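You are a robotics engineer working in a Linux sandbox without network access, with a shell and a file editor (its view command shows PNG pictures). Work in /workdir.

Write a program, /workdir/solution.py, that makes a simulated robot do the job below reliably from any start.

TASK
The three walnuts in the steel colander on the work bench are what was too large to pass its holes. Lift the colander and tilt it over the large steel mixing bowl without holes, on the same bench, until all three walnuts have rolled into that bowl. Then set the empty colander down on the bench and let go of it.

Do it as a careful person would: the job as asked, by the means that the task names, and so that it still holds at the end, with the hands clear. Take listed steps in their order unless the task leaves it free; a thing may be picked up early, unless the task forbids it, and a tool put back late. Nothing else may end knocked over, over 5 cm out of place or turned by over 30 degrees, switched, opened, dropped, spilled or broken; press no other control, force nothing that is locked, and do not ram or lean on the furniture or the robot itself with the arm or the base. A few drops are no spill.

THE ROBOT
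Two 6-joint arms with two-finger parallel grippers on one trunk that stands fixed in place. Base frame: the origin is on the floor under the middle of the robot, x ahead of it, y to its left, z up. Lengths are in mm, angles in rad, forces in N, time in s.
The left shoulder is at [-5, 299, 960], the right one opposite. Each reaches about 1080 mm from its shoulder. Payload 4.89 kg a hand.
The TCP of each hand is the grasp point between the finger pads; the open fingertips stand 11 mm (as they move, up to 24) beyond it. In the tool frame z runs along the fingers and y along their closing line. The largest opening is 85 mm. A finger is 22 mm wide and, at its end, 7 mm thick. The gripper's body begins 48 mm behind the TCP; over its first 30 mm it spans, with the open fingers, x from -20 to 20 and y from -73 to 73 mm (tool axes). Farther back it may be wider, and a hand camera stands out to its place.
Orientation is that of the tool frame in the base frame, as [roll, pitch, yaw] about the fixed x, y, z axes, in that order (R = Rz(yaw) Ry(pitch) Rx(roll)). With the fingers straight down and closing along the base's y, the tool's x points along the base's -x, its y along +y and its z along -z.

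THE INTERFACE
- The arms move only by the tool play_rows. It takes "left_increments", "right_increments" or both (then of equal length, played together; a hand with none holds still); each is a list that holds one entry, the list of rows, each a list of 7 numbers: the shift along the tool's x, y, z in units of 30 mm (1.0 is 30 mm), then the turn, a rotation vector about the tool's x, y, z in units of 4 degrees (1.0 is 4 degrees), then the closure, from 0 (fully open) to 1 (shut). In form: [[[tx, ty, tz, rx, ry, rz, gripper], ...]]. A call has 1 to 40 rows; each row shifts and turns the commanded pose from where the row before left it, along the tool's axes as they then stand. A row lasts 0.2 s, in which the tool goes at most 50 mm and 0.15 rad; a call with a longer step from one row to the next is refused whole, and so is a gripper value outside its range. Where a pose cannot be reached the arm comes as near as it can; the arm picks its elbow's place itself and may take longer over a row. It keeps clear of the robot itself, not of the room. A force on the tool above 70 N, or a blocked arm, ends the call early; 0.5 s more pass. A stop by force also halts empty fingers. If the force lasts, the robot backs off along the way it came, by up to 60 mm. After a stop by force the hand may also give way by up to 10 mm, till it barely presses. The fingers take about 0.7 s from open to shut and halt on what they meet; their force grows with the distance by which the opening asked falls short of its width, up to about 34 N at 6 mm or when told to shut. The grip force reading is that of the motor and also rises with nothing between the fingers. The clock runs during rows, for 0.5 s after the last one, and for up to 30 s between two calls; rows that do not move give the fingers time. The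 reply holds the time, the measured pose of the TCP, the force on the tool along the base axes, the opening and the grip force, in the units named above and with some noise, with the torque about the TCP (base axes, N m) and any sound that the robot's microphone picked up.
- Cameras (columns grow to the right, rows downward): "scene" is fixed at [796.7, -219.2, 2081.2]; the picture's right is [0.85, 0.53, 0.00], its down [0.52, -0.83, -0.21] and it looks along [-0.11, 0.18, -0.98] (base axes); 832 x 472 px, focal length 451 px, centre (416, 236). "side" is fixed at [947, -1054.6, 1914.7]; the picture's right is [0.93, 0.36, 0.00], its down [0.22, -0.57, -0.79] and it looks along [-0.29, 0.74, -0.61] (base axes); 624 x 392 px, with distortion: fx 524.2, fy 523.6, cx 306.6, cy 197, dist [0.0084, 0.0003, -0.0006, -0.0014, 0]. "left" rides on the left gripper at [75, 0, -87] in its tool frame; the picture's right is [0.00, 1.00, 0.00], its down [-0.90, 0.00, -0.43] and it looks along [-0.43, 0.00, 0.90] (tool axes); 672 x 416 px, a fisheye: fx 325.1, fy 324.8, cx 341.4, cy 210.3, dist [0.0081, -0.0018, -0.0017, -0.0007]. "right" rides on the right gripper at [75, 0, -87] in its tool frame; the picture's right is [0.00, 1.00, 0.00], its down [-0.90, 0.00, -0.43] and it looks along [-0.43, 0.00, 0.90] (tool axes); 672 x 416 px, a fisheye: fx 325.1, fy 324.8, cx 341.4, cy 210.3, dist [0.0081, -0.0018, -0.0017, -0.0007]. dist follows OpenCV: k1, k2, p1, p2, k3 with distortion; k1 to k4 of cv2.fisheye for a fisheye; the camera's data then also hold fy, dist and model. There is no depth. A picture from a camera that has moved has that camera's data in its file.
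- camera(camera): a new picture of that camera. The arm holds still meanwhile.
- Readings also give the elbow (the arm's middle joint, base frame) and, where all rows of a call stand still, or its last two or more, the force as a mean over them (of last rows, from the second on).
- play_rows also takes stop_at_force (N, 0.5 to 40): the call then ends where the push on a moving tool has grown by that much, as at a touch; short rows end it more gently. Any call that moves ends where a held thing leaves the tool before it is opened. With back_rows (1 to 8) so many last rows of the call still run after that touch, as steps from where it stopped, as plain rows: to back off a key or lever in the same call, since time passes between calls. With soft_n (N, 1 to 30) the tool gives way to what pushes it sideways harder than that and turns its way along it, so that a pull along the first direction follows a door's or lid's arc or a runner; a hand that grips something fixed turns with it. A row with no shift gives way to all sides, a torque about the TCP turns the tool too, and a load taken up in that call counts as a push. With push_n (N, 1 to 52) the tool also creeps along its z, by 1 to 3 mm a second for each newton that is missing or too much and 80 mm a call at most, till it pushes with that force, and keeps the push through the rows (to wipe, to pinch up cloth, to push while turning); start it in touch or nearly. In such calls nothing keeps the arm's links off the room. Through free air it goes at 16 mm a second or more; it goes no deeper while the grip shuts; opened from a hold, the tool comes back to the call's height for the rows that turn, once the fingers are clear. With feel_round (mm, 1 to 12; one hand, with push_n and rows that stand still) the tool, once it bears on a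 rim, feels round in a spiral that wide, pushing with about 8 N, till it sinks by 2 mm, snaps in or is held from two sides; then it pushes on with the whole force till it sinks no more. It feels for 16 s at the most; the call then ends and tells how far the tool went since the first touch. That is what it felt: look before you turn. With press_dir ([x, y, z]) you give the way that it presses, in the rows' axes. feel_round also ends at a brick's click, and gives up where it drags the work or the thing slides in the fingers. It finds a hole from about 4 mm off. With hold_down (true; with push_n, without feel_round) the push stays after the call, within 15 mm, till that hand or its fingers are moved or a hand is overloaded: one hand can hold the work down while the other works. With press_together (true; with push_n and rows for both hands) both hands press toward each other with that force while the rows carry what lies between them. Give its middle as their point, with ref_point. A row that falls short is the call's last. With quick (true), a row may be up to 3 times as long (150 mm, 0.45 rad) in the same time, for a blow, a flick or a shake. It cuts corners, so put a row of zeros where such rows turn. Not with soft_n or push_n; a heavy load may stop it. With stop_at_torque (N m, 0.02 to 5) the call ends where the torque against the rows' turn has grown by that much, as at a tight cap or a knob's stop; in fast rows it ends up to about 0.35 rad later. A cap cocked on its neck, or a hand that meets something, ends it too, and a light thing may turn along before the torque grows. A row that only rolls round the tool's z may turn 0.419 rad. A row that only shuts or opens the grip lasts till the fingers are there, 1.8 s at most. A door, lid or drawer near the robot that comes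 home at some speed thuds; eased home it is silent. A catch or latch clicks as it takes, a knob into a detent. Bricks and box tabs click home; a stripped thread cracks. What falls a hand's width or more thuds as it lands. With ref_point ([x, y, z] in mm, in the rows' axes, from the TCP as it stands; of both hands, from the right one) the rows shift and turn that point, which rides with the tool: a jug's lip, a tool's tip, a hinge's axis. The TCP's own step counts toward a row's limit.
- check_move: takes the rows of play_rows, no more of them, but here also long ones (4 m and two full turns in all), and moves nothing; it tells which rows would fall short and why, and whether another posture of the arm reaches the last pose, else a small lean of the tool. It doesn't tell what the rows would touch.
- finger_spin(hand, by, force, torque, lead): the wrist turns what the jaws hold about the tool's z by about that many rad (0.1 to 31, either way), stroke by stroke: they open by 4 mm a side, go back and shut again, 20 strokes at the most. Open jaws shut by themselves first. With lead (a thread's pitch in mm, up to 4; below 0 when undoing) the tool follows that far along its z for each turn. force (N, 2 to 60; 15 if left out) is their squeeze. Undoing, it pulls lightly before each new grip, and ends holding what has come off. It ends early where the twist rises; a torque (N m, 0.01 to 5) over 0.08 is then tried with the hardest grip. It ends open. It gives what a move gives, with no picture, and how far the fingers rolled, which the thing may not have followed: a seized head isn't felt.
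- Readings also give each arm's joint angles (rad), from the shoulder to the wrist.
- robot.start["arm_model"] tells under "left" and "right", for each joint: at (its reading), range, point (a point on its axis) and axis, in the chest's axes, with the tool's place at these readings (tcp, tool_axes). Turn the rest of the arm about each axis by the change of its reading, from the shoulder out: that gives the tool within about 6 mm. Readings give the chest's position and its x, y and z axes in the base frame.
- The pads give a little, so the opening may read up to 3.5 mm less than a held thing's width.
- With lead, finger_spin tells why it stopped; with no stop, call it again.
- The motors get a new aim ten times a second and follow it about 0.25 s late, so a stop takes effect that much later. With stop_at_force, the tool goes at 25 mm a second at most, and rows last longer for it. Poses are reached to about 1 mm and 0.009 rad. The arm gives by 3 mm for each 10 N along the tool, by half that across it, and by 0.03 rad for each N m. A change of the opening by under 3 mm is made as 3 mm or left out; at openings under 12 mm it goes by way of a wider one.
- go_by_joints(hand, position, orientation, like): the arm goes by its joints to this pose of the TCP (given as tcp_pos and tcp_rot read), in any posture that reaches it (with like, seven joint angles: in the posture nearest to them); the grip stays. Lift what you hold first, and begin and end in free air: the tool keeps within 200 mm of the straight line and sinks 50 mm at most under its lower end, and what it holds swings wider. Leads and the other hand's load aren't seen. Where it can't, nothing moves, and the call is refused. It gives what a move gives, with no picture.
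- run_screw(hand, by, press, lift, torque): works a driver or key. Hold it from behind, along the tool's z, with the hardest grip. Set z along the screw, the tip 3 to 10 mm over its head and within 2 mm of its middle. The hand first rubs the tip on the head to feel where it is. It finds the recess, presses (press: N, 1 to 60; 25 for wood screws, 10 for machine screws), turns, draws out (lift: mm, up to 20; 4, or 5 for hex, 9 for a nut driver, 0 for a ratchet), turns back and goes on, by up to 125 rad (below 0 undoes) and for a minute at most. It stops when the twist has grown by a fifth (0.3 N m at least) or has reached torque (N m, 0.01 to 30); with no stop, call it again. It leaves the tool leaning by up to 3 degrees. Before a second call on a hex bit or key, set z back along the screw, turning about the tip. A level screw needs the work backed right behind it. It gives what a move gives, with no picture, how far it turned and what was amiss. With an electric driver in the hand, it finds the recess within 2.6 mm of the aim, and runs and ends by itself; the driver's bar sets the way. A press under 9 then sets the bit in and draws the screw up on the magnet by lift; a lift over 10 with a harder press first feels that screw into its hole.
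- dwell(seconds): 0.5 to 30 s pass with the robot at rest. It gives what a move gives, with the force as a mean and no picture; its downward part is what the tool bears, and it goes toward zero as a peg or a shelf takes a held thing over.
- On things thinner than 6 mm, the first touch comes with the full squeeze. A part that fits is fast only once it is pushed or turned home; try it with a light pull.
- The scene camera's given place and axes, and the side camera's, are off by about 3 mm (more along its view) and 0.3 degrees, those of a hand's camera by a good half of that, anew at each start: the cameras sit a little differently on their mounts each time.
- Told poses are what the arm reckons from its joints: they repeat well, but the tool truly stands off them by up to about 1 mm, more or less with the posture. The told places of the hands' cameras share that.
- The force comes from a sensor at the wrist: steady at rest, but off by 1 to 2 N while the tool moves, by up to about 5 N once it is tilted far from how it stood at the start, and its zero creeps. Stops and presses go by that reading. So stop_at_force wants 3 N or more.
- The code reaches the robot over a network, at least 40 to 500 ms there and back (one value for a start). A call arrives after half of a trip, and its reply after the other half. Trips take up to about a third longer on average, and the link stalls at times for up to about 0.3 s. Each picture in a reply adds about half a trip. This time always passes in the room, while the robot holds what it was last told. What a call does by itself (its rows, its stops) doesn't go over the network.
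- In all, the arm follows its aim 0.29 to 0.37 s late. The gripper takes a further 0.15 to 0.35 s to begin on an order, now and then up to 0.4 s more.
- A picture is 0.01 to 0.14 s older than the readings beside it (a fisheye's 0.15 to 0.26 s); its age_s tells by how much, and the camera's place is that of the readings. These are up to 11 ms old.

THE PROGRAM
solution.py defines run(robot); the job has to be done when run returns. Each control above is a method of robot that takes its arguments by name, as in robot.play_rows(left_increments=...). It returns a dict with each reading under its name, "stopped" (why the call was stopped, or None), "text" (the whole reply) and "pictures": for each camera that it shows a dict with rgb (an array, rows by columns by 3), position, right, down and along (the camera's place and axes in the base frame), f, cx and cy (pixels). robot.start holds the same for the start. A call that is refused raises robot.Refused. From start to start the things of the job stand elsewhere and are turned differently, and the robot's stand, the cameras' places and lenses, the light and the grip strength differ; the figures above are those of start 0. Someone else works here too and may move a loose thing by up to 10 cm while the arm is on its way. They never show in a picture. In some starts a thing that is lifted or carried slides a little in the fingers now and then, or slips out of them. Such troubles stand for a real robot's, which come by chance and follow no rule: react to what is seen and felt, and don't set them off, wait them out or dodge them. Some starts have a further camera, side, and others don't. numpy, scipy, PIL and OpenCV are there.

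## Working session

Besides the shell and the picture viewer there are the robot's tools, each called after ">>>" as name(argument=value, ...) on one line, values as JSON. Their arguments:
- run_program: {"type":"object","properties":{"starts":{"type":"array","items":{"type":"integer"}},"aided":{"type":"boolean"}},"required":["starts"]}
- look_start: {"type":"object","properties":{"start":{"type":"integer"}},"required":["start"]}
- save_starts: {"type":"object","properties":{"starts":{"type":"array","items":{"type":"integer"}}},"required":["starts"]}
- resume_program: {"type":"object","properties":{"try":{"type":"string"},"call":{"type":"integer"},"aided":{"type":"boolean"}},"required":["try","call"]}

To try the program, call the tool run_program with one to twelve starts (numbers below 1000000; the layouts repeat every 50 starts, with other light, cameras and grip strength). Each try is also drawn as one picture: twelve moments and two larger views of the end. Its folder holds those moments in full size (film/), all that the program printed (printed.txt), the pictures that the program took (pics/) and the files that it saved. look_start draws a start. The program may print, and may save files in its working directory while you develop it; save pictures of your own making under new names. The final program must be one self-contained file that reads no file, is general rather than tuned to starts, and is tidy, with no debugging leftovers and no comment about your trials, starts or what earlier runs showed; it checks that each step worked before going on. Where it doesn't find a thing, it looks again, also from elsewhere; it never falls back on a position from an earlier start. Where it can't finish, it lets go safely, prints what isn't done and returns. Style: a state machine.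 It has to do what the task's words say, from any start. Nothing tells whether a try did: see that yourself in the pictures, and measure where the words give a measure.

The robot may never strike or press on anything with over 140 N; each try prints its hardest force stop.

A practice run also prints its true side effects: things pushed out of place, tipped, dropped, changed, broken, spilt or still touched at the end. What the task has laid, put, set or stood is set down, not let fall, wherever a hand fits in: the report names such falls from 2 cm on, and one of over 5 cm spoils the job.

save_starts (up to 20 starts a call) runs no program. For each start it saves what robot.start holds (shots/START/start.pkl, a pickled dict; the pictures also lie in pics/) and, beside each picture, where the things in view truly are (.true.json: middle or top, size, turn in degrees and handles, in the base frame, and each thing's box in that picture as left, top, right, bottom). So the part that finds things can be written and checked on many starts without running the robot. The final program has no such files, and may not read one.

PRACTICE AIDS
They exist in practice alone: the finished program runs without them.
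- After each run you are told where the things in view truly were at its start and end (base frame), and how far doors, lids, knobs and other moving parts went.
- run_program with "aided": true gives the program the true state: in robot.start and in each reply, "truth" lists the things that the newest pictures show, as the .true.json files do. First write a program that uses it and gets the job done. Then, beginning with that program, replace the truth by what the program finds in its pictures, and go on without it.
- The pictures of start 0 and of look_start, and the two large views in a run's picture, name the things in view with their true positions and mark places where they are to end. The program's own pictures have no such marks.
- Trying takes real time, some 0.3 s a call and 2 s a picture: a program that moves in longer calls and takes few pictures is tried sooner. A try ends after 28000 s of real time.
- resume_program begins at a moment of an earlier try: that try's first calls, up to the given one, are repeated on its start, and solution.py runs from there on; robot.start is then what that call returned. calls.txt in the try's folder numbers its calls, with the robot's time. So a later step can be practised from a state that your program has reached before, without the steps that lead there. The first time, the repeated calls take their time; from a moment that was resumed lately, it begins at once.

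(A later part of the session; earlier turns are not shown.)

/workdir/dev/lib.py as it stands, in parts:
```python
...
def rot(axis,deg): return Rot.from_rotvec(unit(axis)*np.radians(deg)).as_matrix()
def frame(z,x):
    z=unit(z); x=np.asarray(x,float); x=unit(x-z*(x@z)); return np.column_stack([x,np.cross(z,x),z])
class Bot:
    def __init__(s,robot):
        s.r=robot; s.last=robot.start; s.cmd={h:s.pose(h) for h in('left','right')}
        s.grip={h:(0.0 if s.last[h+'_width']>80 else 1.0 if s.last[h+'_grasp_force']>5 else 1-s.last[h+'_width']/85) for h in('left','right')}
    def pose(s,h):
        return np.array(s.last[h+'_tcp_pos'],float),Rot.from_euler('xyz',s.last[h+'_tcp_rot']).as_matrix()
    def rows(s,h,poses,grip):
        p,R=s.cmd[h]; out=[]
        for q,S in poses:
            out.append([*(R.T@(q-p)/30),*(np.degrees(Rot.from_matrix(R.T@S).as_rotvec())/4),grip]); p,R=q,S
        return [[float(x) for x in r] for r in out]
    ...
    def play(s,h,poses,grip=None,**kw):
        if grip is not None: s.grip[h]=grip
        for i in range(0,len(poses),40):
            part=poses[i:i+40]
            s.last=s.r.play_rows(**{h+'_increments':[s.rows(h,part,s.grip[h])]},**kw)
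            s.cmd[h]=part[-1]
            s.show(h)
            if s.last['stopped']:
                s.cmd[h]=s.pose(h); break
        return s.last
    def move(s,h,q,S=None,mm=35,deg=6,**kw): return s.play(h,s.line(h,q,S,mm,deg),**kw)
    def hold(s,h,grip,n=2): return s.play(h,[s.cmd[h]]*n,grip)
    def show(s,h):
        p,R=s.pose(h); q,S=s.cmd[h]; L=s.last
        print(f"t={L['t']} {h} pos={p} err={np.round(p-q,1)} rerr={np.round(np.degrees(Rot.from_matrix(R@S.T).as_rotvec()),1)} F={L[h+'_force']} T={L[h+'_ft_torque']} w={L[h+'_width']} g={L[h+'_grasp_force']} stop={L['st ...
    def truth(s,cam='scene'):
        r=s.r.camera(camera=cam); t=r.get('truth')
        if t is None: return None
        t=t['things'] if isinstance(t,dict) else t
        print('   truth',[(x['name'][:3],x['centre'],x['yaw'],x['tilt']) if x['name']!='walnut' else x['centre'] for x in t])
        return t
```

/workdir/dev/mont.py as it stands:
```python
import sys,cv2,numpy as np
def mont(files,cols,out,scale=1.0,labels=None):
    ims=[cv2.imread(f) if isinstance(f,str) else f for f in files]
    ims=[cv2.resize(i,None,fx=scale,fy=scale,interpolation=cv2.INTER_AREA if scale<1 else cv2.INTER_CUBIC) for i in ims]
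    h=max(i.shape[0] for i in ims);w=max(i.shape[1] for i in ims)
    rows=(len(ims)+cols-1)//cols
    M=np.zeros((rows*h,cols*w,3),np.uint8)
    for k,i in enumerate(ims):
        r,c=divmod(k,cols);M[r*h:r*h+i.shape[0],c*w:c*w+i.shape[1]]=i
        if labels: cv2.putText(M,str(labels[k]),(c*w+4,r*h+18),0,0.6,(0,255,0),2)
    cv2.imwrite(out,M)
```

View /workdir/dev/m1.png

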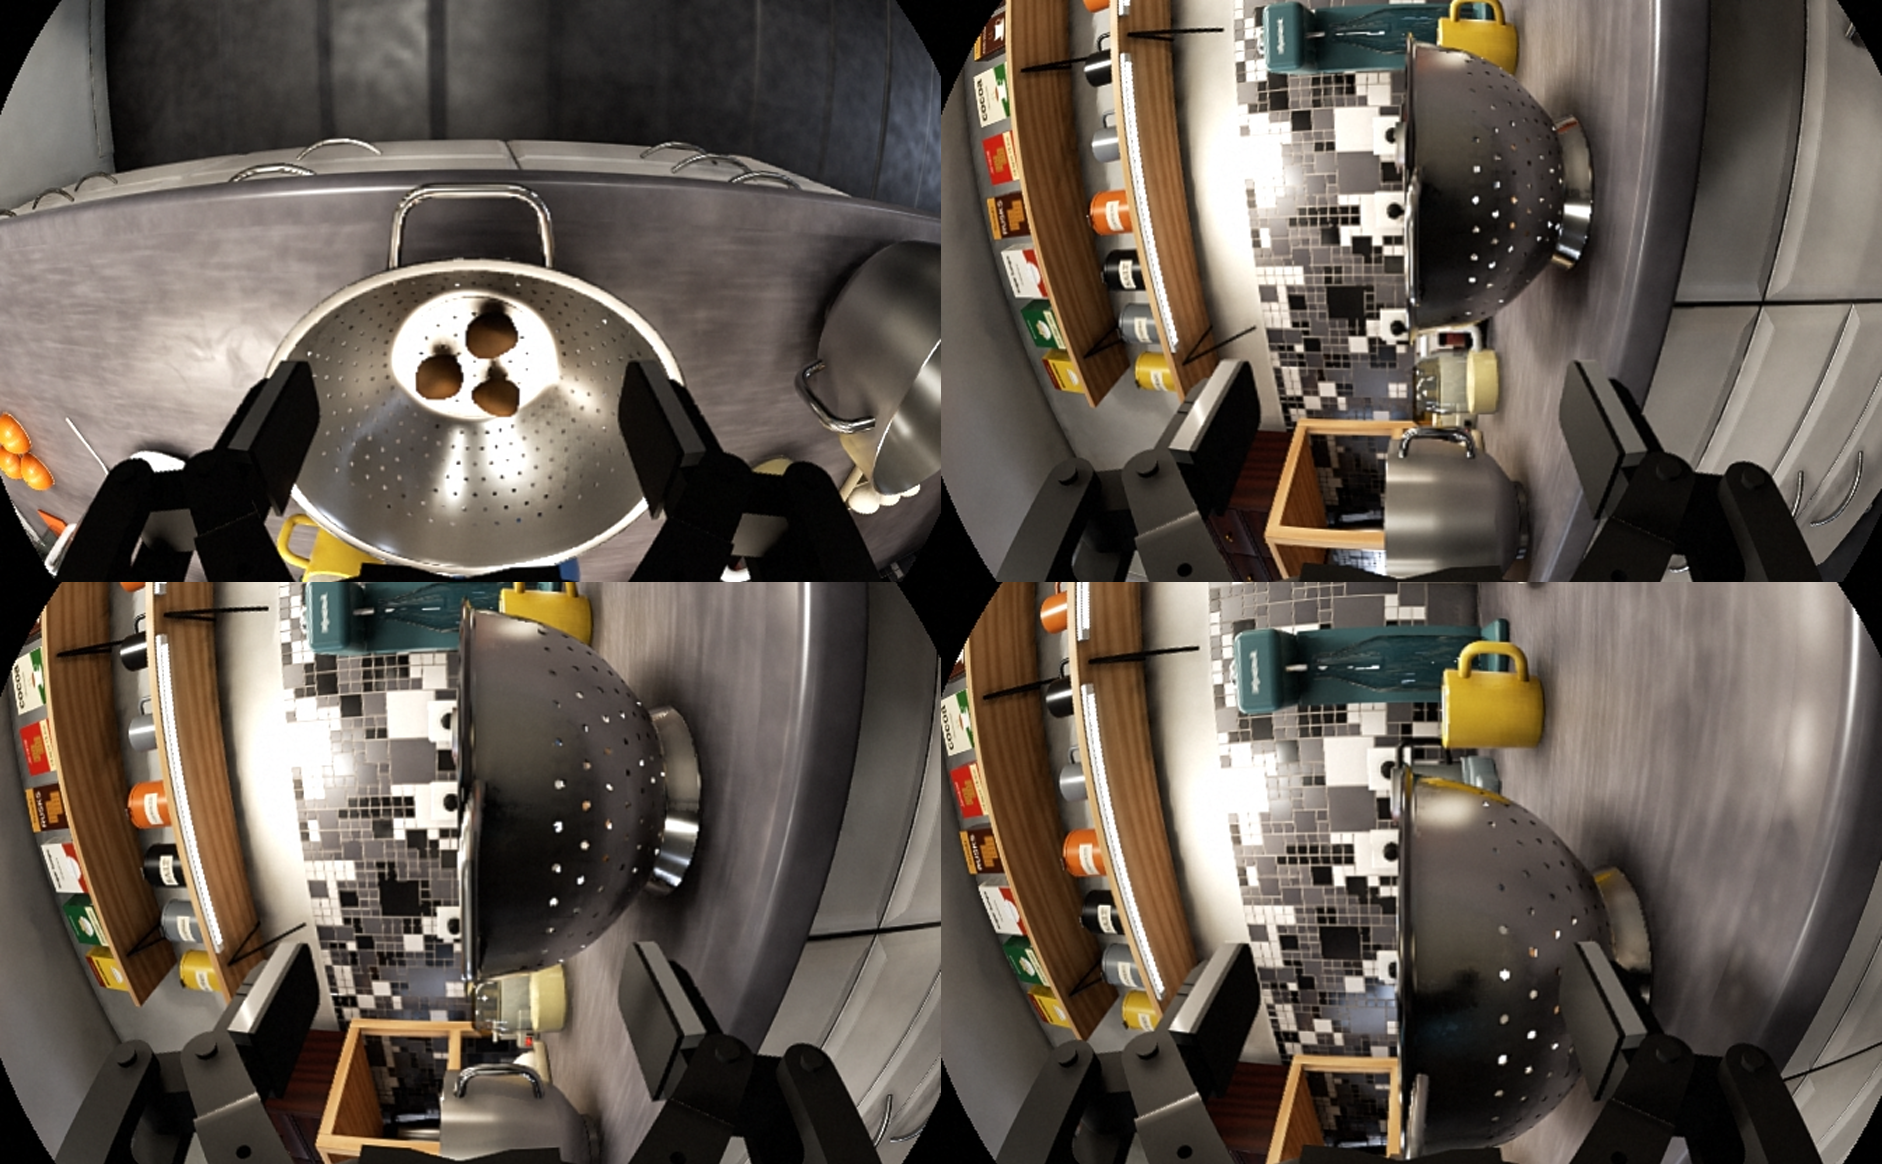

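View /workdir/runs/003_start0/film.png

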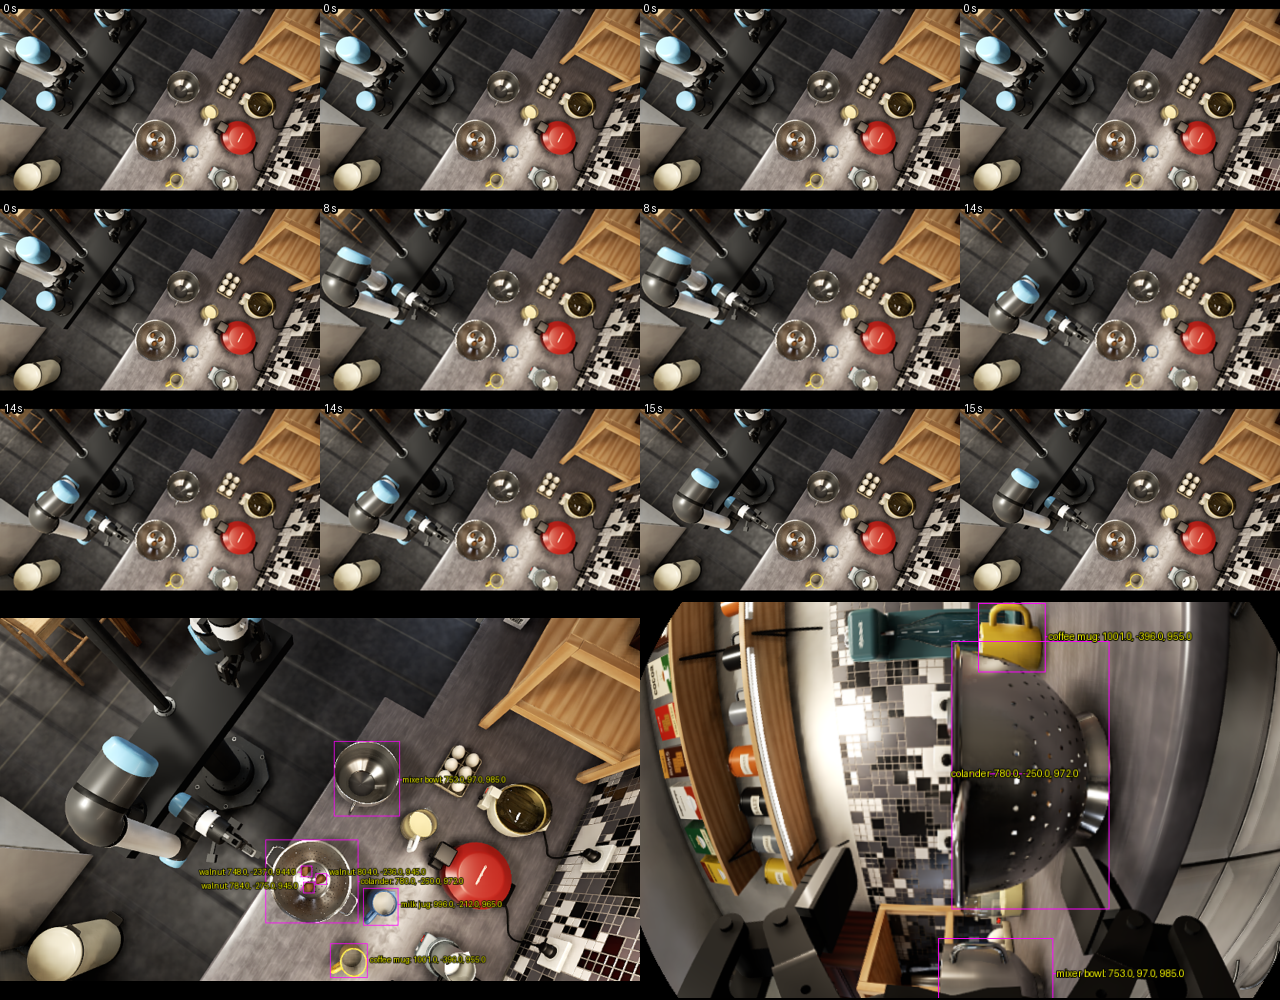

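```bash
cd /workdir/dev; cat > cam.py <<'E'
import numpy as np,cv2,json
def load(f):
    d=json.load(open(f[:-4]+'.json')); d={k:(np.array(v) if isinstance(v,list) else v) for k,v in d.items()}
    d['rgb']=cv2.imread(f)[:,:,::-1].copy(); return d
def project(pic,P):
    d=np.asarray(P,float)-pic['position']
    x,y,z=d@pic['right'],d@pic['down'],d@pic['along']
    m=pic.get('model'); k=pic.get('dist')
    if m=='fisheye':
        r=np.hypot(x,y)+1e-9; t=np.arctan2(r,z); s=t*(1+k[0]*t**2+k[1]*t**4+k[2]*t**6+k[3]*t**8)/r; u,v=x*s,y*s
    else:
        u,v=x/z,y/z
        if k is not None:
            r2=u*u+v*v; g=1+k[0]*r2+k[1]*r2**2+k[4]*r2**3
            u,v=u*g+2*k[2]*u*v+k[3]*(r2+2*u*u),v*g+k[2]*(r2+2*v*v)+2*k[3]*u*v
    return pic['cx']+pic['f']*u,pic['cy']+pic.get('fy',pic['f'])*v
def plane(pic,o,a,b,ra,rb,res):
    A,B=np.meshgrid(np.arange(*ra,res),np.arange(*rb,res))
    P=np.array(o,float)+A[...,None]*np.array(a)+B[...,None]*np.array(b)
    u,v=project(pic,P)
    im=cv2.remap(pic['rgb'],u.astype('f4'),v.astype('f4'),cv2.INTER_CUBIC)[:,:,::-1].copy()
    return im
def grid(im,ra,rb,res,step=10):
    im=(255*(im/255.)**0.6).astype('u1')
    for a in range(ra[0],ra[1],step):
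        for b in range(rb[0],rb[1],step):
            cv2.circle(im,(int((a-ra[0])/res),int((b-rb[0])/res)),1,(0,255,0),-1)
        cv2.putText(im,str(a),(int((a-ra[0])/res)-8,10),0,.35,(0,0,255))
    for b in range(rb[0],rb[1],step): cv2.putText(im,str(b),(0,int((b-rb[0])/res)+4),0,.35,(0,0,255))
    return im
E
python3 -c "
from cam import *; from mont import *
p=load('../runs/003_start0/pics/003_right.png')
ra,rb=(-80,80),(-170,-20)
a=grid(plane(p,[780,-250,1032],[0,1,0],[1,0,0],ra,rb,.25),ra,rb,.25)
p=load('../runs/003_start0/pics/007_right.png')
d=np.array([780,-250,0])-p['position'];d[2]=0;D=np.linalg.norm(d);d/=D
L=[a]
for r in (105,):
  for s in (1,-1):
    n=s*np.cross([0,0,1],d); e=n*np.sqrt(1-(r/D)**2)-d*r/D
    ra,rb=(0,160),(-10,140)
    L.append(grid(plane(p,[780,-250,1035],e,[0,0,-1],ra,rb,.25),ra,rb,.25))
mont(L,3,'m1.png')
"
```

```text
(no output)
```

View /workdir/dev/m1.png

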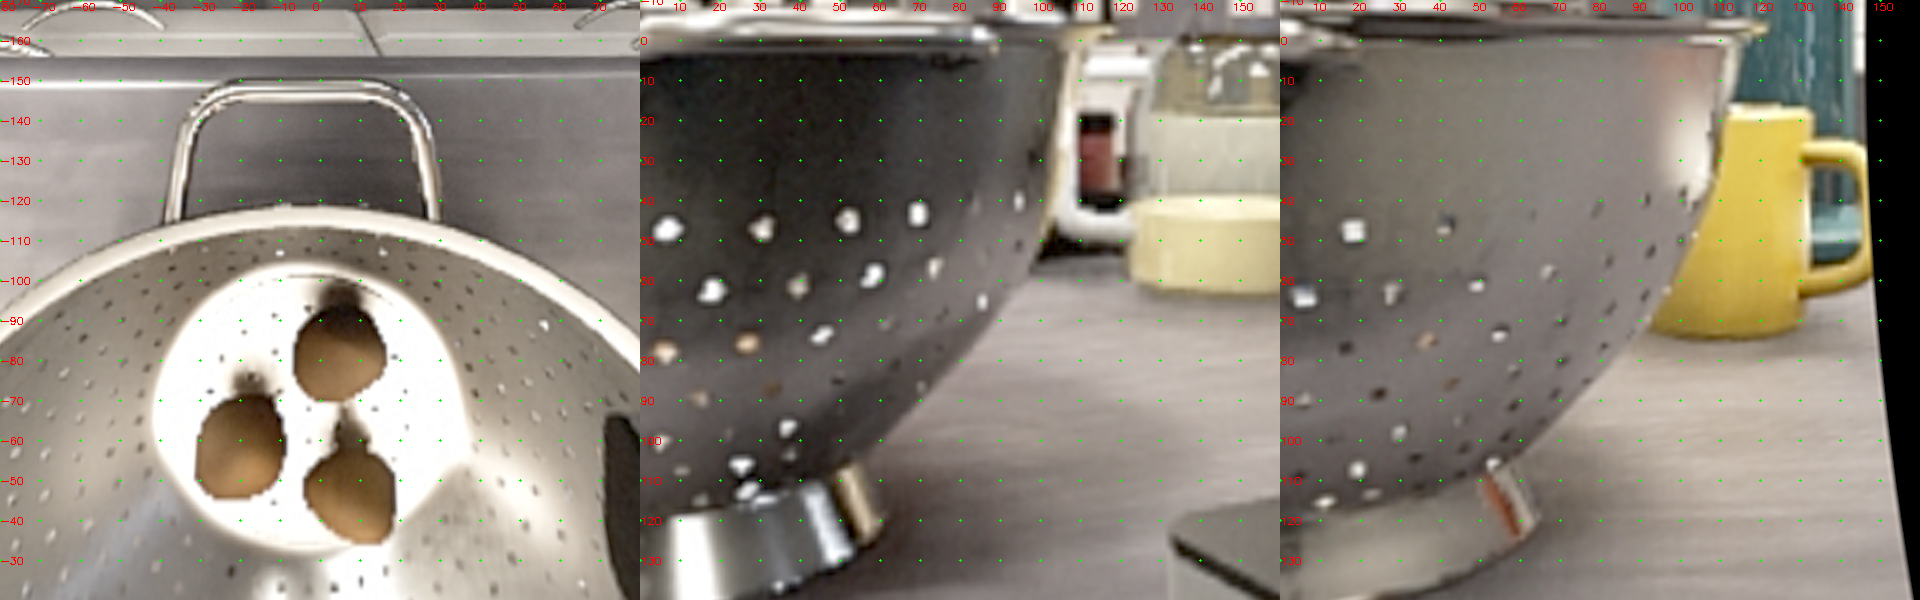

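```bash
cd /workdir/dev; cat > e2.py <<'E'
def run(robot):
    b=Bot(robot); h='right'
    R=frame([1,0,0],[0,-1,0])
    b.hold(h,0.7,3)
    b.move(h,[637,-275,1031],R,mm=10)
    b.hold(h,0.7,3)
    b.hold(h,1,4)
    b.truth(h)
    b.move(h,[637,-275,1061],R,mm=4)
    b.hold(h,1,4)
    b.truth(h)
    b.move(h,[637,-275,1091],R,mm=4)
    b.hold(h,1,4)
    b.truth('side')
    for a in (20,40,60):
        b.move(h,[637,-275,1091],rot([-1,0,0],a)@R,deg=3)
        b.hold(h,1,4)
        b.truth('side')
E
cat lib.py e2.py > ../solution.py
```

```text
(no output)
```

>>> resume_program(try="003_start0", call=12, aided=true)

```text
start 0: the program crashed; ended at 23 s after 5 calls; force stops 0; side effects: colander is still touched; picture: runs/004_start0/film.png
truly, at the start (base frame, mm): colander middle [780.0, -250.0, 972.0], turned 0.0 degrees; mixer bowl middle [753.0, 97.0, 985.0], turned -80.0 degrees; walnut middle [804.0, -236.0, 945.0], turned -90.0 degrees; walnut middle [748.0, -237.0, 944.0], turned -88.0 degrees; walnut middle [784.0, -275.0, 945.0], turned -87.0 degrees
truly, at the end (base frame, mm): colander middle [782.0, -251.0, 978.0], turned 1.0 degrees; mixer bowl middle [753.0, 97.0, 985.0], turned -80.0 degrees; walnut middle [805.0, -230.0, 952.0], turned -87.0 degrees; walnut middle [751.0, -240.0, 947.0], turned -86.0 degrees; walnut middle [790.0, -278.0, 953.0], turned -85.0 degrees; milk jug middle [996.0, -212.0, 965.0], turned -100.0 degrees; coffee mug middle [1001.0, -396.0, 955.0], turned -120.0 degrees; top coffee drawer middle [904.0, -498.0, 781.0], slid to 0.0 (shut 0.0, open 430.0)
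truly, parts that move: top coffee drawer slides from 0 (shut) to 430 (open) mm: 0 at the start, 0 to 0 on the way, 0 at the end
t=17.5 right pos=[ 595.1 -275.6 1031.1] err=[ 0.2 -0.1  0. ] rerr=[0. 0. 0.] F=[3.4, -4.6, 0.2] T=[-0.02, 0.03, 0.68] w=25.9 g=0.1 stop=None pics=[]
t=19.3 right pos=[ 637.3 -274.9 1031. ] err=[0.3 0.1 0. ] rerr=[ 0.2 -0.1 -0.1] F=[3.2, -5.1, -0.2] T=[-0.02, -0.03, 0.73] w=25.9 g=0.1 stop=None pics=[]
t=20.7 right pos=[ 637.2 -274.9 1031.2] err=[0.2 0.1 0.2] rerr=[ 0.2 -0.1 -0.1] F=[3.0, -5.2, -0.1] T=[-0.03, -0.01, 0.74] w=25.9 g=0.0 stop=None pics=[]
t=22.8 right pos=[ 637.3 -275.  1030.5] err=[ 0.3  0.  -0.5] rerr=[ 0.2  0.6 -0.1] F=[3.4, -5.4, -0.3] T=[-0.04, 0.37, 0.77] w=6.0 g=34.0 stop=None pics=[]
Traceback (most recent call last):
  File "solution.py", line 53, in run
    b.truth(h)
    ~~~~~~~^^^
  File "solution.py", line 44, in truth
    print('   truth',[(x['name'][:3],x['centre'],x['yaw'],x['tilt']) if x['name']!='walnut' else x['centre'] for x in t])
                                                 ~^^^^^^^
KeyError: 'yaw'
```

```bash
cd /workdir/dev; sed -i "s/for x in t\])/for x in t if x['name'] in('walnut','colander','mixer bowl')])/" lib.py; cat lib.py e2.py > ../solution.py
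```

```text
(no output)
```

>>> resume_program(try="003_start0", call=12, aided=true)

```text
start 0: the program ran to its end; ended at 43 s after 20 calls; force stops 0; side effects: colander tipped; colander is still touched; picture: runs/005_start0/film.png
truly, at the start (base frame, mm): colander middle [780.0, -250.0, 972.0], turned 0.0 degrees; mixer bowl middle [753.0, 97.0, 985.0], turned -80.0 degrees; walnut middle [804.0, -236.0, 945.0], turned -90.0 degrees; walnut middle [748.0, -237.0, 944.0], turned -88.0 degrees; walnut middle [784.0, -275.0, 945.0], turned -87.0 degrees
truly, at the end (base frame, mm): colander middle [764.0, -274.0, 1002.0], turned 17.0 degrees; mixer bowl middle [753.0, 97.0, 985.0], turned -80.0 degrees; walnut middle [762.0, -266.0, 948.0], turned -40.0 degrees; walnut middle [734.0, -274.0, 953.0], turned -35.0 degrees; walnut middle [765.0, -228.0, 939.0], turned 40.0 degrees; milk jug middle [996.0, -212.0, 965.0], turned -100.0 degrees; coffee mug middle [1001.0, -396.0, 955.0], turned -120.0 degrees
truly, parts that move: top coffee drawer slides from 0 (shut) to 430 (open) mm: 0 at the start, 0 to 0 on the way, 0 at the end
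, ('mix', [753.0, 97.0, 985.0], -80.0, 0), [805.0, -230.0, 952.0], [750.0, -239.0, 947.0], [790.0, -277.0, 953.0]]
t=25.2 right pos=[ 637.9 -274.5 1060.2] err=[ 0.9  0.5 -0.8] rerr=[-0.2  0.1 -0.1] F=[2.7, -5.8, -4.4] T=[-0.05, 0.42, 0.85] w=7.6 g=33.6 stop=None pics=[]
t=26.8 right pos=[ 637.8 -274.5 1060.3] err=[ 0.8  0.5 -0.7] rerr=[-0.2  0.1 -0. ] F=[2.6, -5.9, -3.7] T=[-0.04, 0.46, 0.86] w=7.6 g=33.6 stop=None pics=[]
   truth [('col', [774.0, -259.0, 987.0], 3.0, 16), ('mix', [753.0, 97.0, 985.0], -80.0, 0), [787.0, -224.0, 951.0], [751.0, -226.0, 953.0], [813.0, -238.0, 952.0]]
t=29.4 right pos=[ 637.9 -274.8 1090.3] err=[ 0.9  0.2 -0.7] rerr=[-0.1 -0.1 -0. ] F=[3.1, -5.3, -4.5] T=[-0.03, 0.4, 0.76] w=8.4 g=33.6 stop=None pics=[]
t=31.0 right pos=[ 637.9 -274.8 1090.1] err=[ 0.9  0.2 -0.9] rerr=[-0.1 -0.1 -0. ] F=[2.9, -5.2, -4.6] T=[-0.03, 0.38, 0.76] w=8.4 g=33.9 stop=None pics=[]
   truth [('col', [771.0, -266.0, 1009.0], 2.0, 22), ('mix', [753.0, 97.0, 985.0], -80.0, 0), [781.0, -234.0, 969.0], [744.0, -235.0, 971.0], [807.0, -247.0, 970.0]]
t=33.4 right pos=[ 637.8 -275.2 1089.5] err=[ 0.8 -0.2 -1.5] rerr=[ 0.3  0.  -0.1] F=[3.0, -5.5, -3.4] T=[0.09, 0.55, 0.8] w=8.4 g=33.9 stop=None pics=[]
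t=35.0 right pos=[ 637.9 -275.1 1089.4] err=[ 0.9 -0.1 -1.6] rerr=[ 0.  -0.1 -0.1] F=[2.9, -4.8, -3.7] T=[0.09, 0.51, 0.71] w=8.4 g=34.2 stop=None pics=[]
   truth [('col', [771.0, -294.0, 1010.0], -1.0, 41), ('mix', [753.0, 97.0, 985.0], -80.0, 0), [781.0, -278.0, 961.0], [744.0, -278.0, 963.0], [807.0, -290.0, 967.0]]
t=37.4 right pos=[ 637.1 -275.  1089.2] err=[ 0.1  0.  -1.8] rerr=[ 0.2 -0.1  0.1] F=[3.1, -6.1, -3.9] T=[-0.02, 0.53, 0.9] w=6.0 g=33.5 stop=None pics=[]
t=39.0 right pos=[ 637.1 -275.  1089.2] err=[ 0.1  0.  -1.8] rerr=[ 0.3 -0.1  0.1] F=[3.3, -6.0, -4.2] T=[-0.02, 0.48, 0.88] w=6.0 g=33.0 stop=None pics=[]
   truth [('col', [775.0, -265.0, 1018.0], 13.0, 41), ('mix', [753.0, 97.0, 985.0], -80.0, 0), [782.0, -246.0, 970.0], [749.0, -255.0, 970.0], [811.0, -250.0, 976.0]]
t=41.4 right pos=[ 637.6 -275.3 1089.8] err=[ 0.6 -0.3 -1.2] rerr=[ 0.4 -0.1 -0.2] F=[2.9, -5.9, -4.1] T=[0.04, 0.46, 0.87] w=5.5 g=33.1 stop=None pics=[]
t=43.0 right pos=[ 637.6 -275.3 1089.7] err=[ 0.6 -0.3 -1.3] rerr=[-0.1 -0.3 -0.1] F=[2.9, -5.3, -3.5] T=[0.04, 0.53, 0.77] w=5.5 g=32.6 stop=None pics=[]
   truth [('col', [764.0, -274.0, 1002.0], 17.0, 57), ('mix', [753.0, 97.0, 985.0], -80.0, 0), [762.0, -266.0, 948.0], [734.0, -274.0, 954.0], [765.0, -229.0, 939.0]]
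```

```bash
cd /workdir/dev; cat ../runs/005_start0/printed.txt; python3 -c "
from mont import *
import glob
mont([f for f in sorted(glob.glob('../runs/005_start0/pics/*.png')) if '/000' not in f][-6:],3,'m1.png',1)"
```

```text
t=17.3 right pos=[ 595.  -275.6 1031.2] err=[ 0.1 -0.1  0.1] rerr=[0. 0. 0.] F=[3.4, -5.0, -0.3] T=[-0.02, -0.05, 0.72] w=25.9 g=0.1 stop=None pics=[]
t=19.1 right pos=[ 637.4 -275.  1030.9] err=[ 0.4  0.  -0.1] rerr=[ 0.2 -0.1 -0.1] F=[2.8, -5.9, 0.0] T=[-0.04, 0.01, 0.85] w=25.9 g=0.1 stop=None pics=[]
t=20.5 right pos=[ 637.6 -275.  1031.1] err=[0.6 0.  0.1] rerr=[ 0.2 -0.1 -0.1] F=[2.8, -5.6, -0.2] T=[-0.04, -0.02, 0.8] w=25.9 g=0.0 stop=None pics=[]
t=22.6 right pos=[ 637.7 -275.  1030.4] err=[ 0.7  0.  -0.6] rerr=[ 0.2  0.6 -0.1] F=[2.9, -5.5, -0.8] T=[-0.03, 0.32, 0.81] w=6.0 g=34.0 stop=None pics=[]
   truth [('col', [782.0, -251.0, 978.0], 1.0, 5), ('mix', [753.0, 97.0, 985.0], -80.0, 0), [805.0, -230.0, 952.0], [750.0, -239.0, 947.0], [790.0, -277.0, 953.0]]
t=25.2 right pos=[ 637.9 -274.5 1060.2] err=[ 0.9  0.5 -0.8] rerr=[-0.2  0.1 -0.1] F=[2.7, -5.8, -4.4] T=[-0.05, 0.42, 0.85] w=7.6 g=33.6 stop=None pics=[]
t=26.8 right pos=[ 637.8 -274.5 1060.3] err=[ 0.8  0.5 -0.7] rerr=[-0.2  0.1 -0. ] F=[2.6, -5.9, -3.7] T=[-0.04, 0.46, 0.86] w=7.6 g=33.6 stop=None pics=[]
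   truth [('col', [774.0, -259.0, 987.0], 3.0, 16), ('mix', [753.0, 97.0, 985.0], -80.0, 0), [787.0, -224.0, 951.0], [751.0, -226.0, 953.0], [813.0, -238.0, 952.0]]
t=29.4 right pos=[ 637.9 -274.8 1090.3] err=[ 0.9  0.2 -0.7] rerr=[-0.1 -0.1 -0. ] F=[3.1, -5.3, -4.5] T=[-0.03, 0.4, 0.76] w=8.4 g=33.6 stop=None pics=[]
t=31.0 right pos=[ 637.9 -274.8 1090.1] err=[ 0.9  0.2 -0.9] rerr=[-0.1 -0.1 -0. ] F=[2.9, -5.2, -4.6] T=[-0.03, 0.38, 0.76] w=8.4 g=33.9 stop=None pics=[]
   truth [('col', [771.0, -266.0, 1009.0], 2.0, 22), ('mix', [753.0, 97.0, 985.0], -80.0, 0), [781.0, -234.0, 969.0], [744.0, -235.0, 971.0], [807.0, -247.0, 970.0]]
t=33.4 right pos=[ 637.8 -275.2 1089.5] err=[ 0.8 -0.2 -1.5] rerr=[ 0.3  0.  -0.1] F=[3.0, -5.5, -3.4] T=[0.09, 0.55, 0.8] w=8.4 g=33.9 stop=None pics=[]
t=35.0 right pos=[ 637.9 -275.1 1089.4] err=[ 0.9 -0.1 -1.6] rerr=[ 0.  -0.1 -0.1] F=[2.9, -4.8, -3.7] T=[0.09, 0.51, 0.71] w=8.4 g=34.2 stop=None pics=[]
   truth [('col', [771.0, -294.0, 1010.0], -1.0, 41), ('mix', [753.0, 97.0, 985.0], -80.0, 0), [781.0, -278.0, 961.0], [744.0, -278.0, 963.0], [807.0, -290.0, 967.0]]
t=37.4 right pos=[ 637.1 -275.  1089.2] err=[ 0.1  0.  -1.8] rerr=[ 0.2 -0.1  0.1] F=[3.1, -6.1, -3.9] T=[-0.02, 0.53, 0.9] w=6.0 g=33.5 stop=None pics=[]
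t=39.0 right pos=[ 637.1 -275.  1089.2] err=[ 0.1  0.  -1.8] rerr=[ 0.3 -0.1  0.1] F=[3.3, -6.0, -4.2] T=[-0.02, 0.48, 0.88] w=6.0 g=33.0 stop=None pics=[]
   truth [('col', [775.0, -265.0, 1018.0], 13.0, 41), ('mix', [753.0, 97.0, 985.0], -80.0, 0), [782.0, -246.0, 970.0], [749.0, -255.0, 970.0], [811.0, -250.0, 976.0]]
t=41.4 right pos=[ 637.6 -275.3 1089.8] err=[ 0.6 -0.3 -1.2] rerr=[ 0.4 -0.1 -0.2] F=[2.9, -5.9, -4.1] T=[0.04, 0.46, 0.87] w=5.5 g=33.1 stop=None pics=[]
t=43.0 right pos=[ 637.6 -275.3 1089.7] err=[ 0.6 -0.3 -1.3] rerr=[-0.1 -0.3 -0.1] F=[2.9, -5.3, -3.5] T=[0.04, 0.53, 0.77] w=5.5 g=32.6 stop=None pics=[]
   truth [('col', [764.0, -274.0, 1002.0], 17.0, 57), ('mix', [753.0, 97.0, 985.0], -80.0, 0), [762.0, -266.0, 948.0], [734.0, -274.0, 954.0], [765.0, -229.0, 939.0]]
```

View /workdir/dev/m1.png

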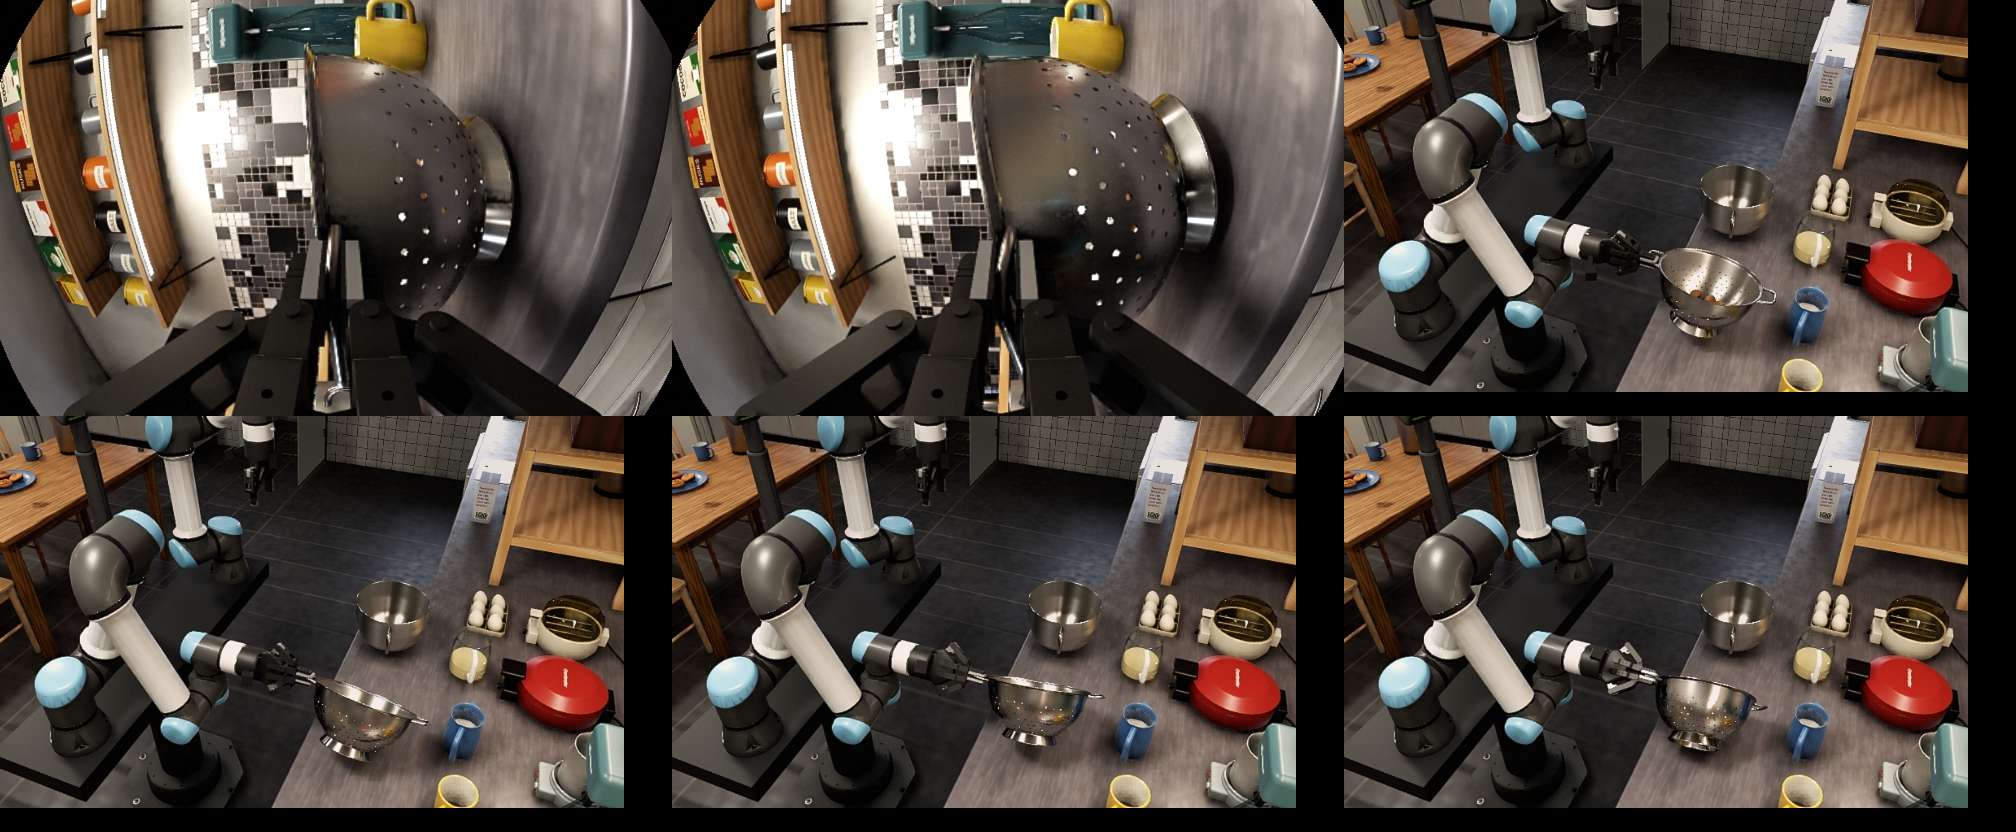

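```bash
cd /workdir/dev; python3 - <<'E'
s=open('lib.py').read()
s=s.replace("            s.show(h)\n","            if s.last['stopped'] or len(part)>1 and part[0] is part[-1]: s.show(h)\n").replace(" pics={list(L.get('pictures',{}))}","")
s=s.replace("if x['name'] in('walnut','colander','mixer bowl')","if x['name'] in s.names").replace("class Bot:\n","class Bot:\n    names=('colander',)\n")
open('lib.py','w').write(s)
E
cat > e3.py <<'E'
def run(robot):
    b=Bot(robot); h='right'
    for depth,lean in ((10,15),(22,15),(34,18)):
        t=b.truth('side'); c=np.array([x for x in t if x['name']=='colander'][0]['centre']); c[2]=1035
        out=np.array([0,-1.,0]); L=np.radians(lean)
        z=-out*np.sin(L)+np.array([0,0,-np.cos(L)])
        R=frame(z,[-1,0,0])
        g=c+out*np.interp(depth,[0,10,22,34],[115,112,109,106])-[0,0,depth]
        b.grip[h]=0.5
        b.move(h,g-z*80,R)
        b.move(h,g,R,mm=12)
        b.hold(h,0.5,3)
        b.hold(h,1,4)
        b.truth(h)
        b.move(h,g+[0,0,50],R,mm=5)
        b.hold(h,1,4)
        b.truth(h)
        b.move(h,g,R,mm=5)
        b.hold(h,0.5,3)
        b.move(h,g-z*80,R,mm=12)
E
cat lib.py e3.py > ../solution.py
cat > last.py <<'E'
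import sys,glob
from mont import *
d=sorted(glob.glob('/workdir/runs/*'))[-1] if sys.argv[1]=='-' else glob.glob(f'/workdir/runs/{sys.argv[1]}*')[0]
fs=[f for f in sorted(glob.glob(d+'/pics/*.png')) if '/000' not in f and any(k in f.split('/')[-1] for k in sys.argv[2].split(','))]
if len(sys.argv)>5: fs=eval('fs['+sys.argv[5]+']')
mont(fs,int(sys.argv[3]),'/workdir/dev/m1.png',float(sys.argv[4]),[f.split('/')[-1][:-4] for f in fs])
E
```

```text
(no output)
```

>>> run_program(starts=[0], aided=true)

```text
start 0: the program ran to its end; ended at 60 s after 36 calls; force stops 0; side effects: none; picture: runs/006_start0/film.png
truly, at the start (base frame, mm): colander middle [780.0, -250.0, 972.0], turned 0.0 degrees; mixer bowl middle [753.0, 97.0, 985.0], turned -80.0 degrees; walnut middle [804.0, -236.0, 945.0], turned -90.0 degrees; walnut middle [748.0, -237.0, 944.0], turned -88.0 degrees; walnut middle [784.0, -275.0, 945.0], turned -87.0 degrees
truly, at the end (base frame, mm): colander middle [782.0, -256.0, 972.0], turned 0.0 degrees; mixer bowl middle [753.0, 97.0, 985.0], turned -80.0 degrees; walnut middle [806.0, -241.0, 945.0], turned -89.0 degrees; walnut middle [750.0, -243.0, 944.0], turned -88.0 degrees; walnut middle [786.0, -281.0, 945.0], turned -87.0 degrees; coffee mug middle [1001.0, -396.0, 955.0], turned -120.0 degrees; milk jug middle [996.0, -212.0, 965.0], turned -100.0 degrees; top coffee drawer middle [904.0, -498.0, 781.0], slid to 0.0 (shut 0.0, open 430.0); waffle plate dish middle [1010.0, -600.0, 919.0], turned -90.0 degrees; soda bottle middle [1210.0, -430.0, 1050.0], turned -90.0 degrees; frother button middle [1169.0, -250.0, 926.0], slid to -0.0 (shut 0.0, open 3.0); stirring teaspoon middle [971.0, -750.0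, 914.0], turned -70.0 degrees
truly, parts that move: top coffee drawer slides from 0 (shut) to 430 (open) mm: 0 at the start, 0 to 0 on the way, 0 at the end; frother button slides from 0 (shut) to 3 (open) mm: -0 at the start, -0 to -0 on the way, -0 at the end
   truth [('col', [780.0, -250.0, 972.0], 0.0, 0)]
t=7.9 right pos=[ 780.1 -361.9 1024.9] err=[ 0.1  0.1 -0.1] rerr=[-0.1  0.1 -0.2] F=[-0.3, -0.7, -0.2] T=[0.1, -0.04, -0.02] w=42.8 g=0.2 stop=None
t=10.1 right pos=[ 780.1 -361.6 1024.9] err=[ 0.1  0.4 -0.1] rerr=[ 0.3  0.1 -0.1] F=[-0.4, 1.2, 0.2] T=[0.26, -0.06, 0.06] w=7.6 g=33.0 stop=None
   truth [('col', [780.0, -250.0, 972.0], 0.0, 0)]
t=14.7 right pos=[ 780.4 -362.5 1074.8] err=[ 0.4 -0.5 -0.2] rerr=[-0.2  0.2 -0.2] F=[-0.4, -0.6, -4.6] T=[-0.29, -0.09, -0.02] w=6.5 g=33.7 stop=None
   truth [('col', [781.0, -256.0, 1014.0], 0.0, 4)]
t=20.6 right pos=[ 780.  -362.8 1026.3] err=[ 0.  -0.8  1.3] rerr=[ 1.5 -0.  -0.2] F=[-0.1, -0.3, 0.0] T=[0.04, 0.0, 0.01] w=43.2 g=0.1 stop=None
   truth [('col', [781.0, -253.0, 972.0], 0.0, 0)]
t=27.5 right pos=[ 781.2 -361.6 1013.3] err=[0.2 0.4 0.3] rerr=[-0.1  0.  -0.2] F=[-0.4, -1.0, 0.4] T=[0.1, -0.07, 0.01] w=43.2 g=0.1 stop=None
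t=29.6 right pos=[ 781.2 -361.7 1013.2] err=[0.2 0.3 0.2] rerr=[-0.1  0.  -0.3] F=[0.3, -0.6, -0.3] T=[0.09, 0.0, -0.04] w=4.8 g=31.1 stop=None
   truth [('col', [781.0, -254.0, 972.0], 0.0, 0)]
t=34.2 right pos=[ 781.7 -362.2 1062.4] err=[ 0.7 -0.2 -0.6] rerr=[-0.2  0.2 -0.2] F=[-0.2, -1.0, -5.3] T=[-0.24, -0.06, -0.02] w=4.8 g=31.6 stop=None
   truth [('col', [781.0, -255.0, 1021.0], 0.0, 0)]
t=39.2 right pos=[ 782.1 -362.4 1013.1] err=[ 1.1 -0.4  0.1] rerr=[ 0.1  0.1 -0.1] F=[0.0, -0.4, -0.4] T=[0.05, 0.0, 0.02] w=42.8 g=0.1 stop=None
   truth [('col', [781.0, -255.0, 972.0], 0.0, 0)]
t=46.1 right pos=[ 780.9 -361.4 1000.5] err=[-0.1 -0.4 -0.5] rerr=[ 0.1  0.1 -0.1] F=[0.6, -0.9, -0.3] T=[0.12, 0.04, 0.02] w=42.8 g=0.0 stop=None
t=48.3 right pos=[ 780.9 -361.3 1000.4] err=[-0.1 -0.3 -0.6] rerr=[-0.3  0.1 -0.1] F=[0.0, -0.2, -0.2] T=[-0.14, 0.0, 0.0] w=4.3 g=31.1 stop=None
   truth [('col', [781.0, -256.0, 973.0], 0.0, 1)]
t=52.9 right pos=[ 781.6 -361.2 1051.3] err=[ 0.6 -0.2  0.3] rerr=[-0.3  0.3 -0.1] F=[0.5, -0.5, -4.7] T=[-0.31, 0.05, 0.0] w=4.3 g=31.6 stop=None
   truth [('col', [782.0, -256.0, 1024.0], 0.0, 1)]
t=57.9 right pos=[ 781.5 -360.9 1001.1] err=[0.5 0.1 0.1] rerr=[-0.   0.  -0.1] F=[0.6, -1.2, -0.6] T=[0.16, 0.06, 0.01] w=42.8 g=0.1 stop=None
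```

```bash
cd /workdir/dev; cat $(ls -d ../runs/* | tail -1)/printed.txt; python3 last.py - right 3 1
```

```text
   truth [('col', [780.0, -250.0, 972.0], 0.0, 0)]
t=7.9 right pos=[ 780.1 -361.9 1024.9] err=[ 0.1  0.1 -0.1] rerr=[-0.1  0.1 -0.2] F=[-0.3, -0.7, -0.2] T=[0.1, -0.04, -0.02] w=42.8 g=0.2 stop=None
t=10.1 right pos=[ 780.1 -361.6 1024.9] err=[ 0.1  0.4 -0.1] rerr=[ 0.3  0.1 -0.1] F=[-0.4, 1.2, 0.2] T=[0.26, -0.06, 0.06] w=7.6 g=33.0 stop=None
   truth [('col', [780.0, -250.0, 972.0], 0.0, 0)]
t=14.7 right pos=[ 780.4 -362.5 1074.8] err=[ 0.4 -0.5 -0.2] rerr=[-0.2  0.2 -0.2] F=[-0.4, -0.6, -4.6] T=[-0.29, -0.09, -0.02] w=6.5 g=33.7 stop=None
   truth [('col', [781.0, -256.0, 1014.0], 0.0, 4)]
t=20.6 right pos=[ 780.  -362.8 1026.3] err=[ 0.  -0.8  1.3] rerr=[ 1.5 -0.  -0.2] F=[-0.1, -0.3, 0.0] T=[0.04, 0.0, 0.01] w=43.2 g=0.1 stop=None
   truth [('col', [781.0, -253.0, 972.0], 0.0, 0)]
t=27.5 right pos=[ 781.2 -361.6 1013.3] err=[0.2 0.4 0.3] rerr=[-0.1  0.  -0.2] F=[-0.4, -1.0, 0.4] T=[0.1, -0.07, 0.01] w=43.2 g=0.1 stop=None
t=29.6 right pos=[ 781.2 -361.7 1013.2] err=[0.2 0.3 0.2] rerr=[-0.1  0.  -0.3] F=[0.3, -0.6, -0.3] T=[0.09, 0.0, -0.04] w=4.8 g=31.1 stop=None
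   truth [('col', [781.0, -254.0, 972.0], 0.0, 0)]
t=34.2 right pos=[ 781.7 -362.2 1062.4] err=[ 0.7 -0.2 -0.6] rerr=[-0.2  0.2 -0.2] F=[-0.2, -1.0, -5.3] T=[-0.24, -0.06, -0.02] w=4.8 g=31.6 stop=None
   truth [('col', [781.0, -255.0, 1021.0], 0.0, 0)]
t=39.2 right pos=[ 782.1 -362.4 1013.1] err=[ 1.1 -0.4  0.1] rerr=[ 0.1  0.1 -0.1] F=[0.0, -0.4, -0.4] T=[0.05, 0.0, 0.02] w=42.8 g=0.1 stop=None
   truth [('col', [781.0, -255.0, 972.0], 0.0, 0)]
t=46.1 right pos=[ 780.9 -361.4 1000.5] err=[-0.1 -0.4 -0.5] rerr=[ 0.1  0.1 -0.1] F=[0.6, -0.9, -0.3] T=[0.12, 0.04, 0.02] w=42.8 g=0.0 stop=None
t=48.3 right pos=[ 780.9 -361.3 1000.4] err=[-0.1 -0.3 -0.6] rerr=[-0.3  0.1 -0.1] F=[0.0, -0.2, -0.2] T=[-0.14, 0.0, 0.0] w=4.3 g=31.1 stop=None
   truth [('col', [781.0, -256.0, 973.0], 0.0, 1)]
t=52.9 right pos=[ 781.6 -361.2 1051.3] err=[ 0.6 -0.2  0.3] rerr=[-0.3  0.3 -0.1] F=[0.5, -0.5, -4.7] T=[-0.31, 0.05, 0.0] w=4.3 g=31.6 stop=None
   truth [('col', [782.0, -256.0, 1024.0], 0.0, 1)]
t=57.9 right pos=[ 781.5 -360.9 1001.1] err=[0.5 0.1 0.1] rerr=[-0.   0.  -0.1] F=[0.6, -1.2, -0.6] T=[0.16, 0.06, 0.01] w=42.8 g=0.1 stop=None
```

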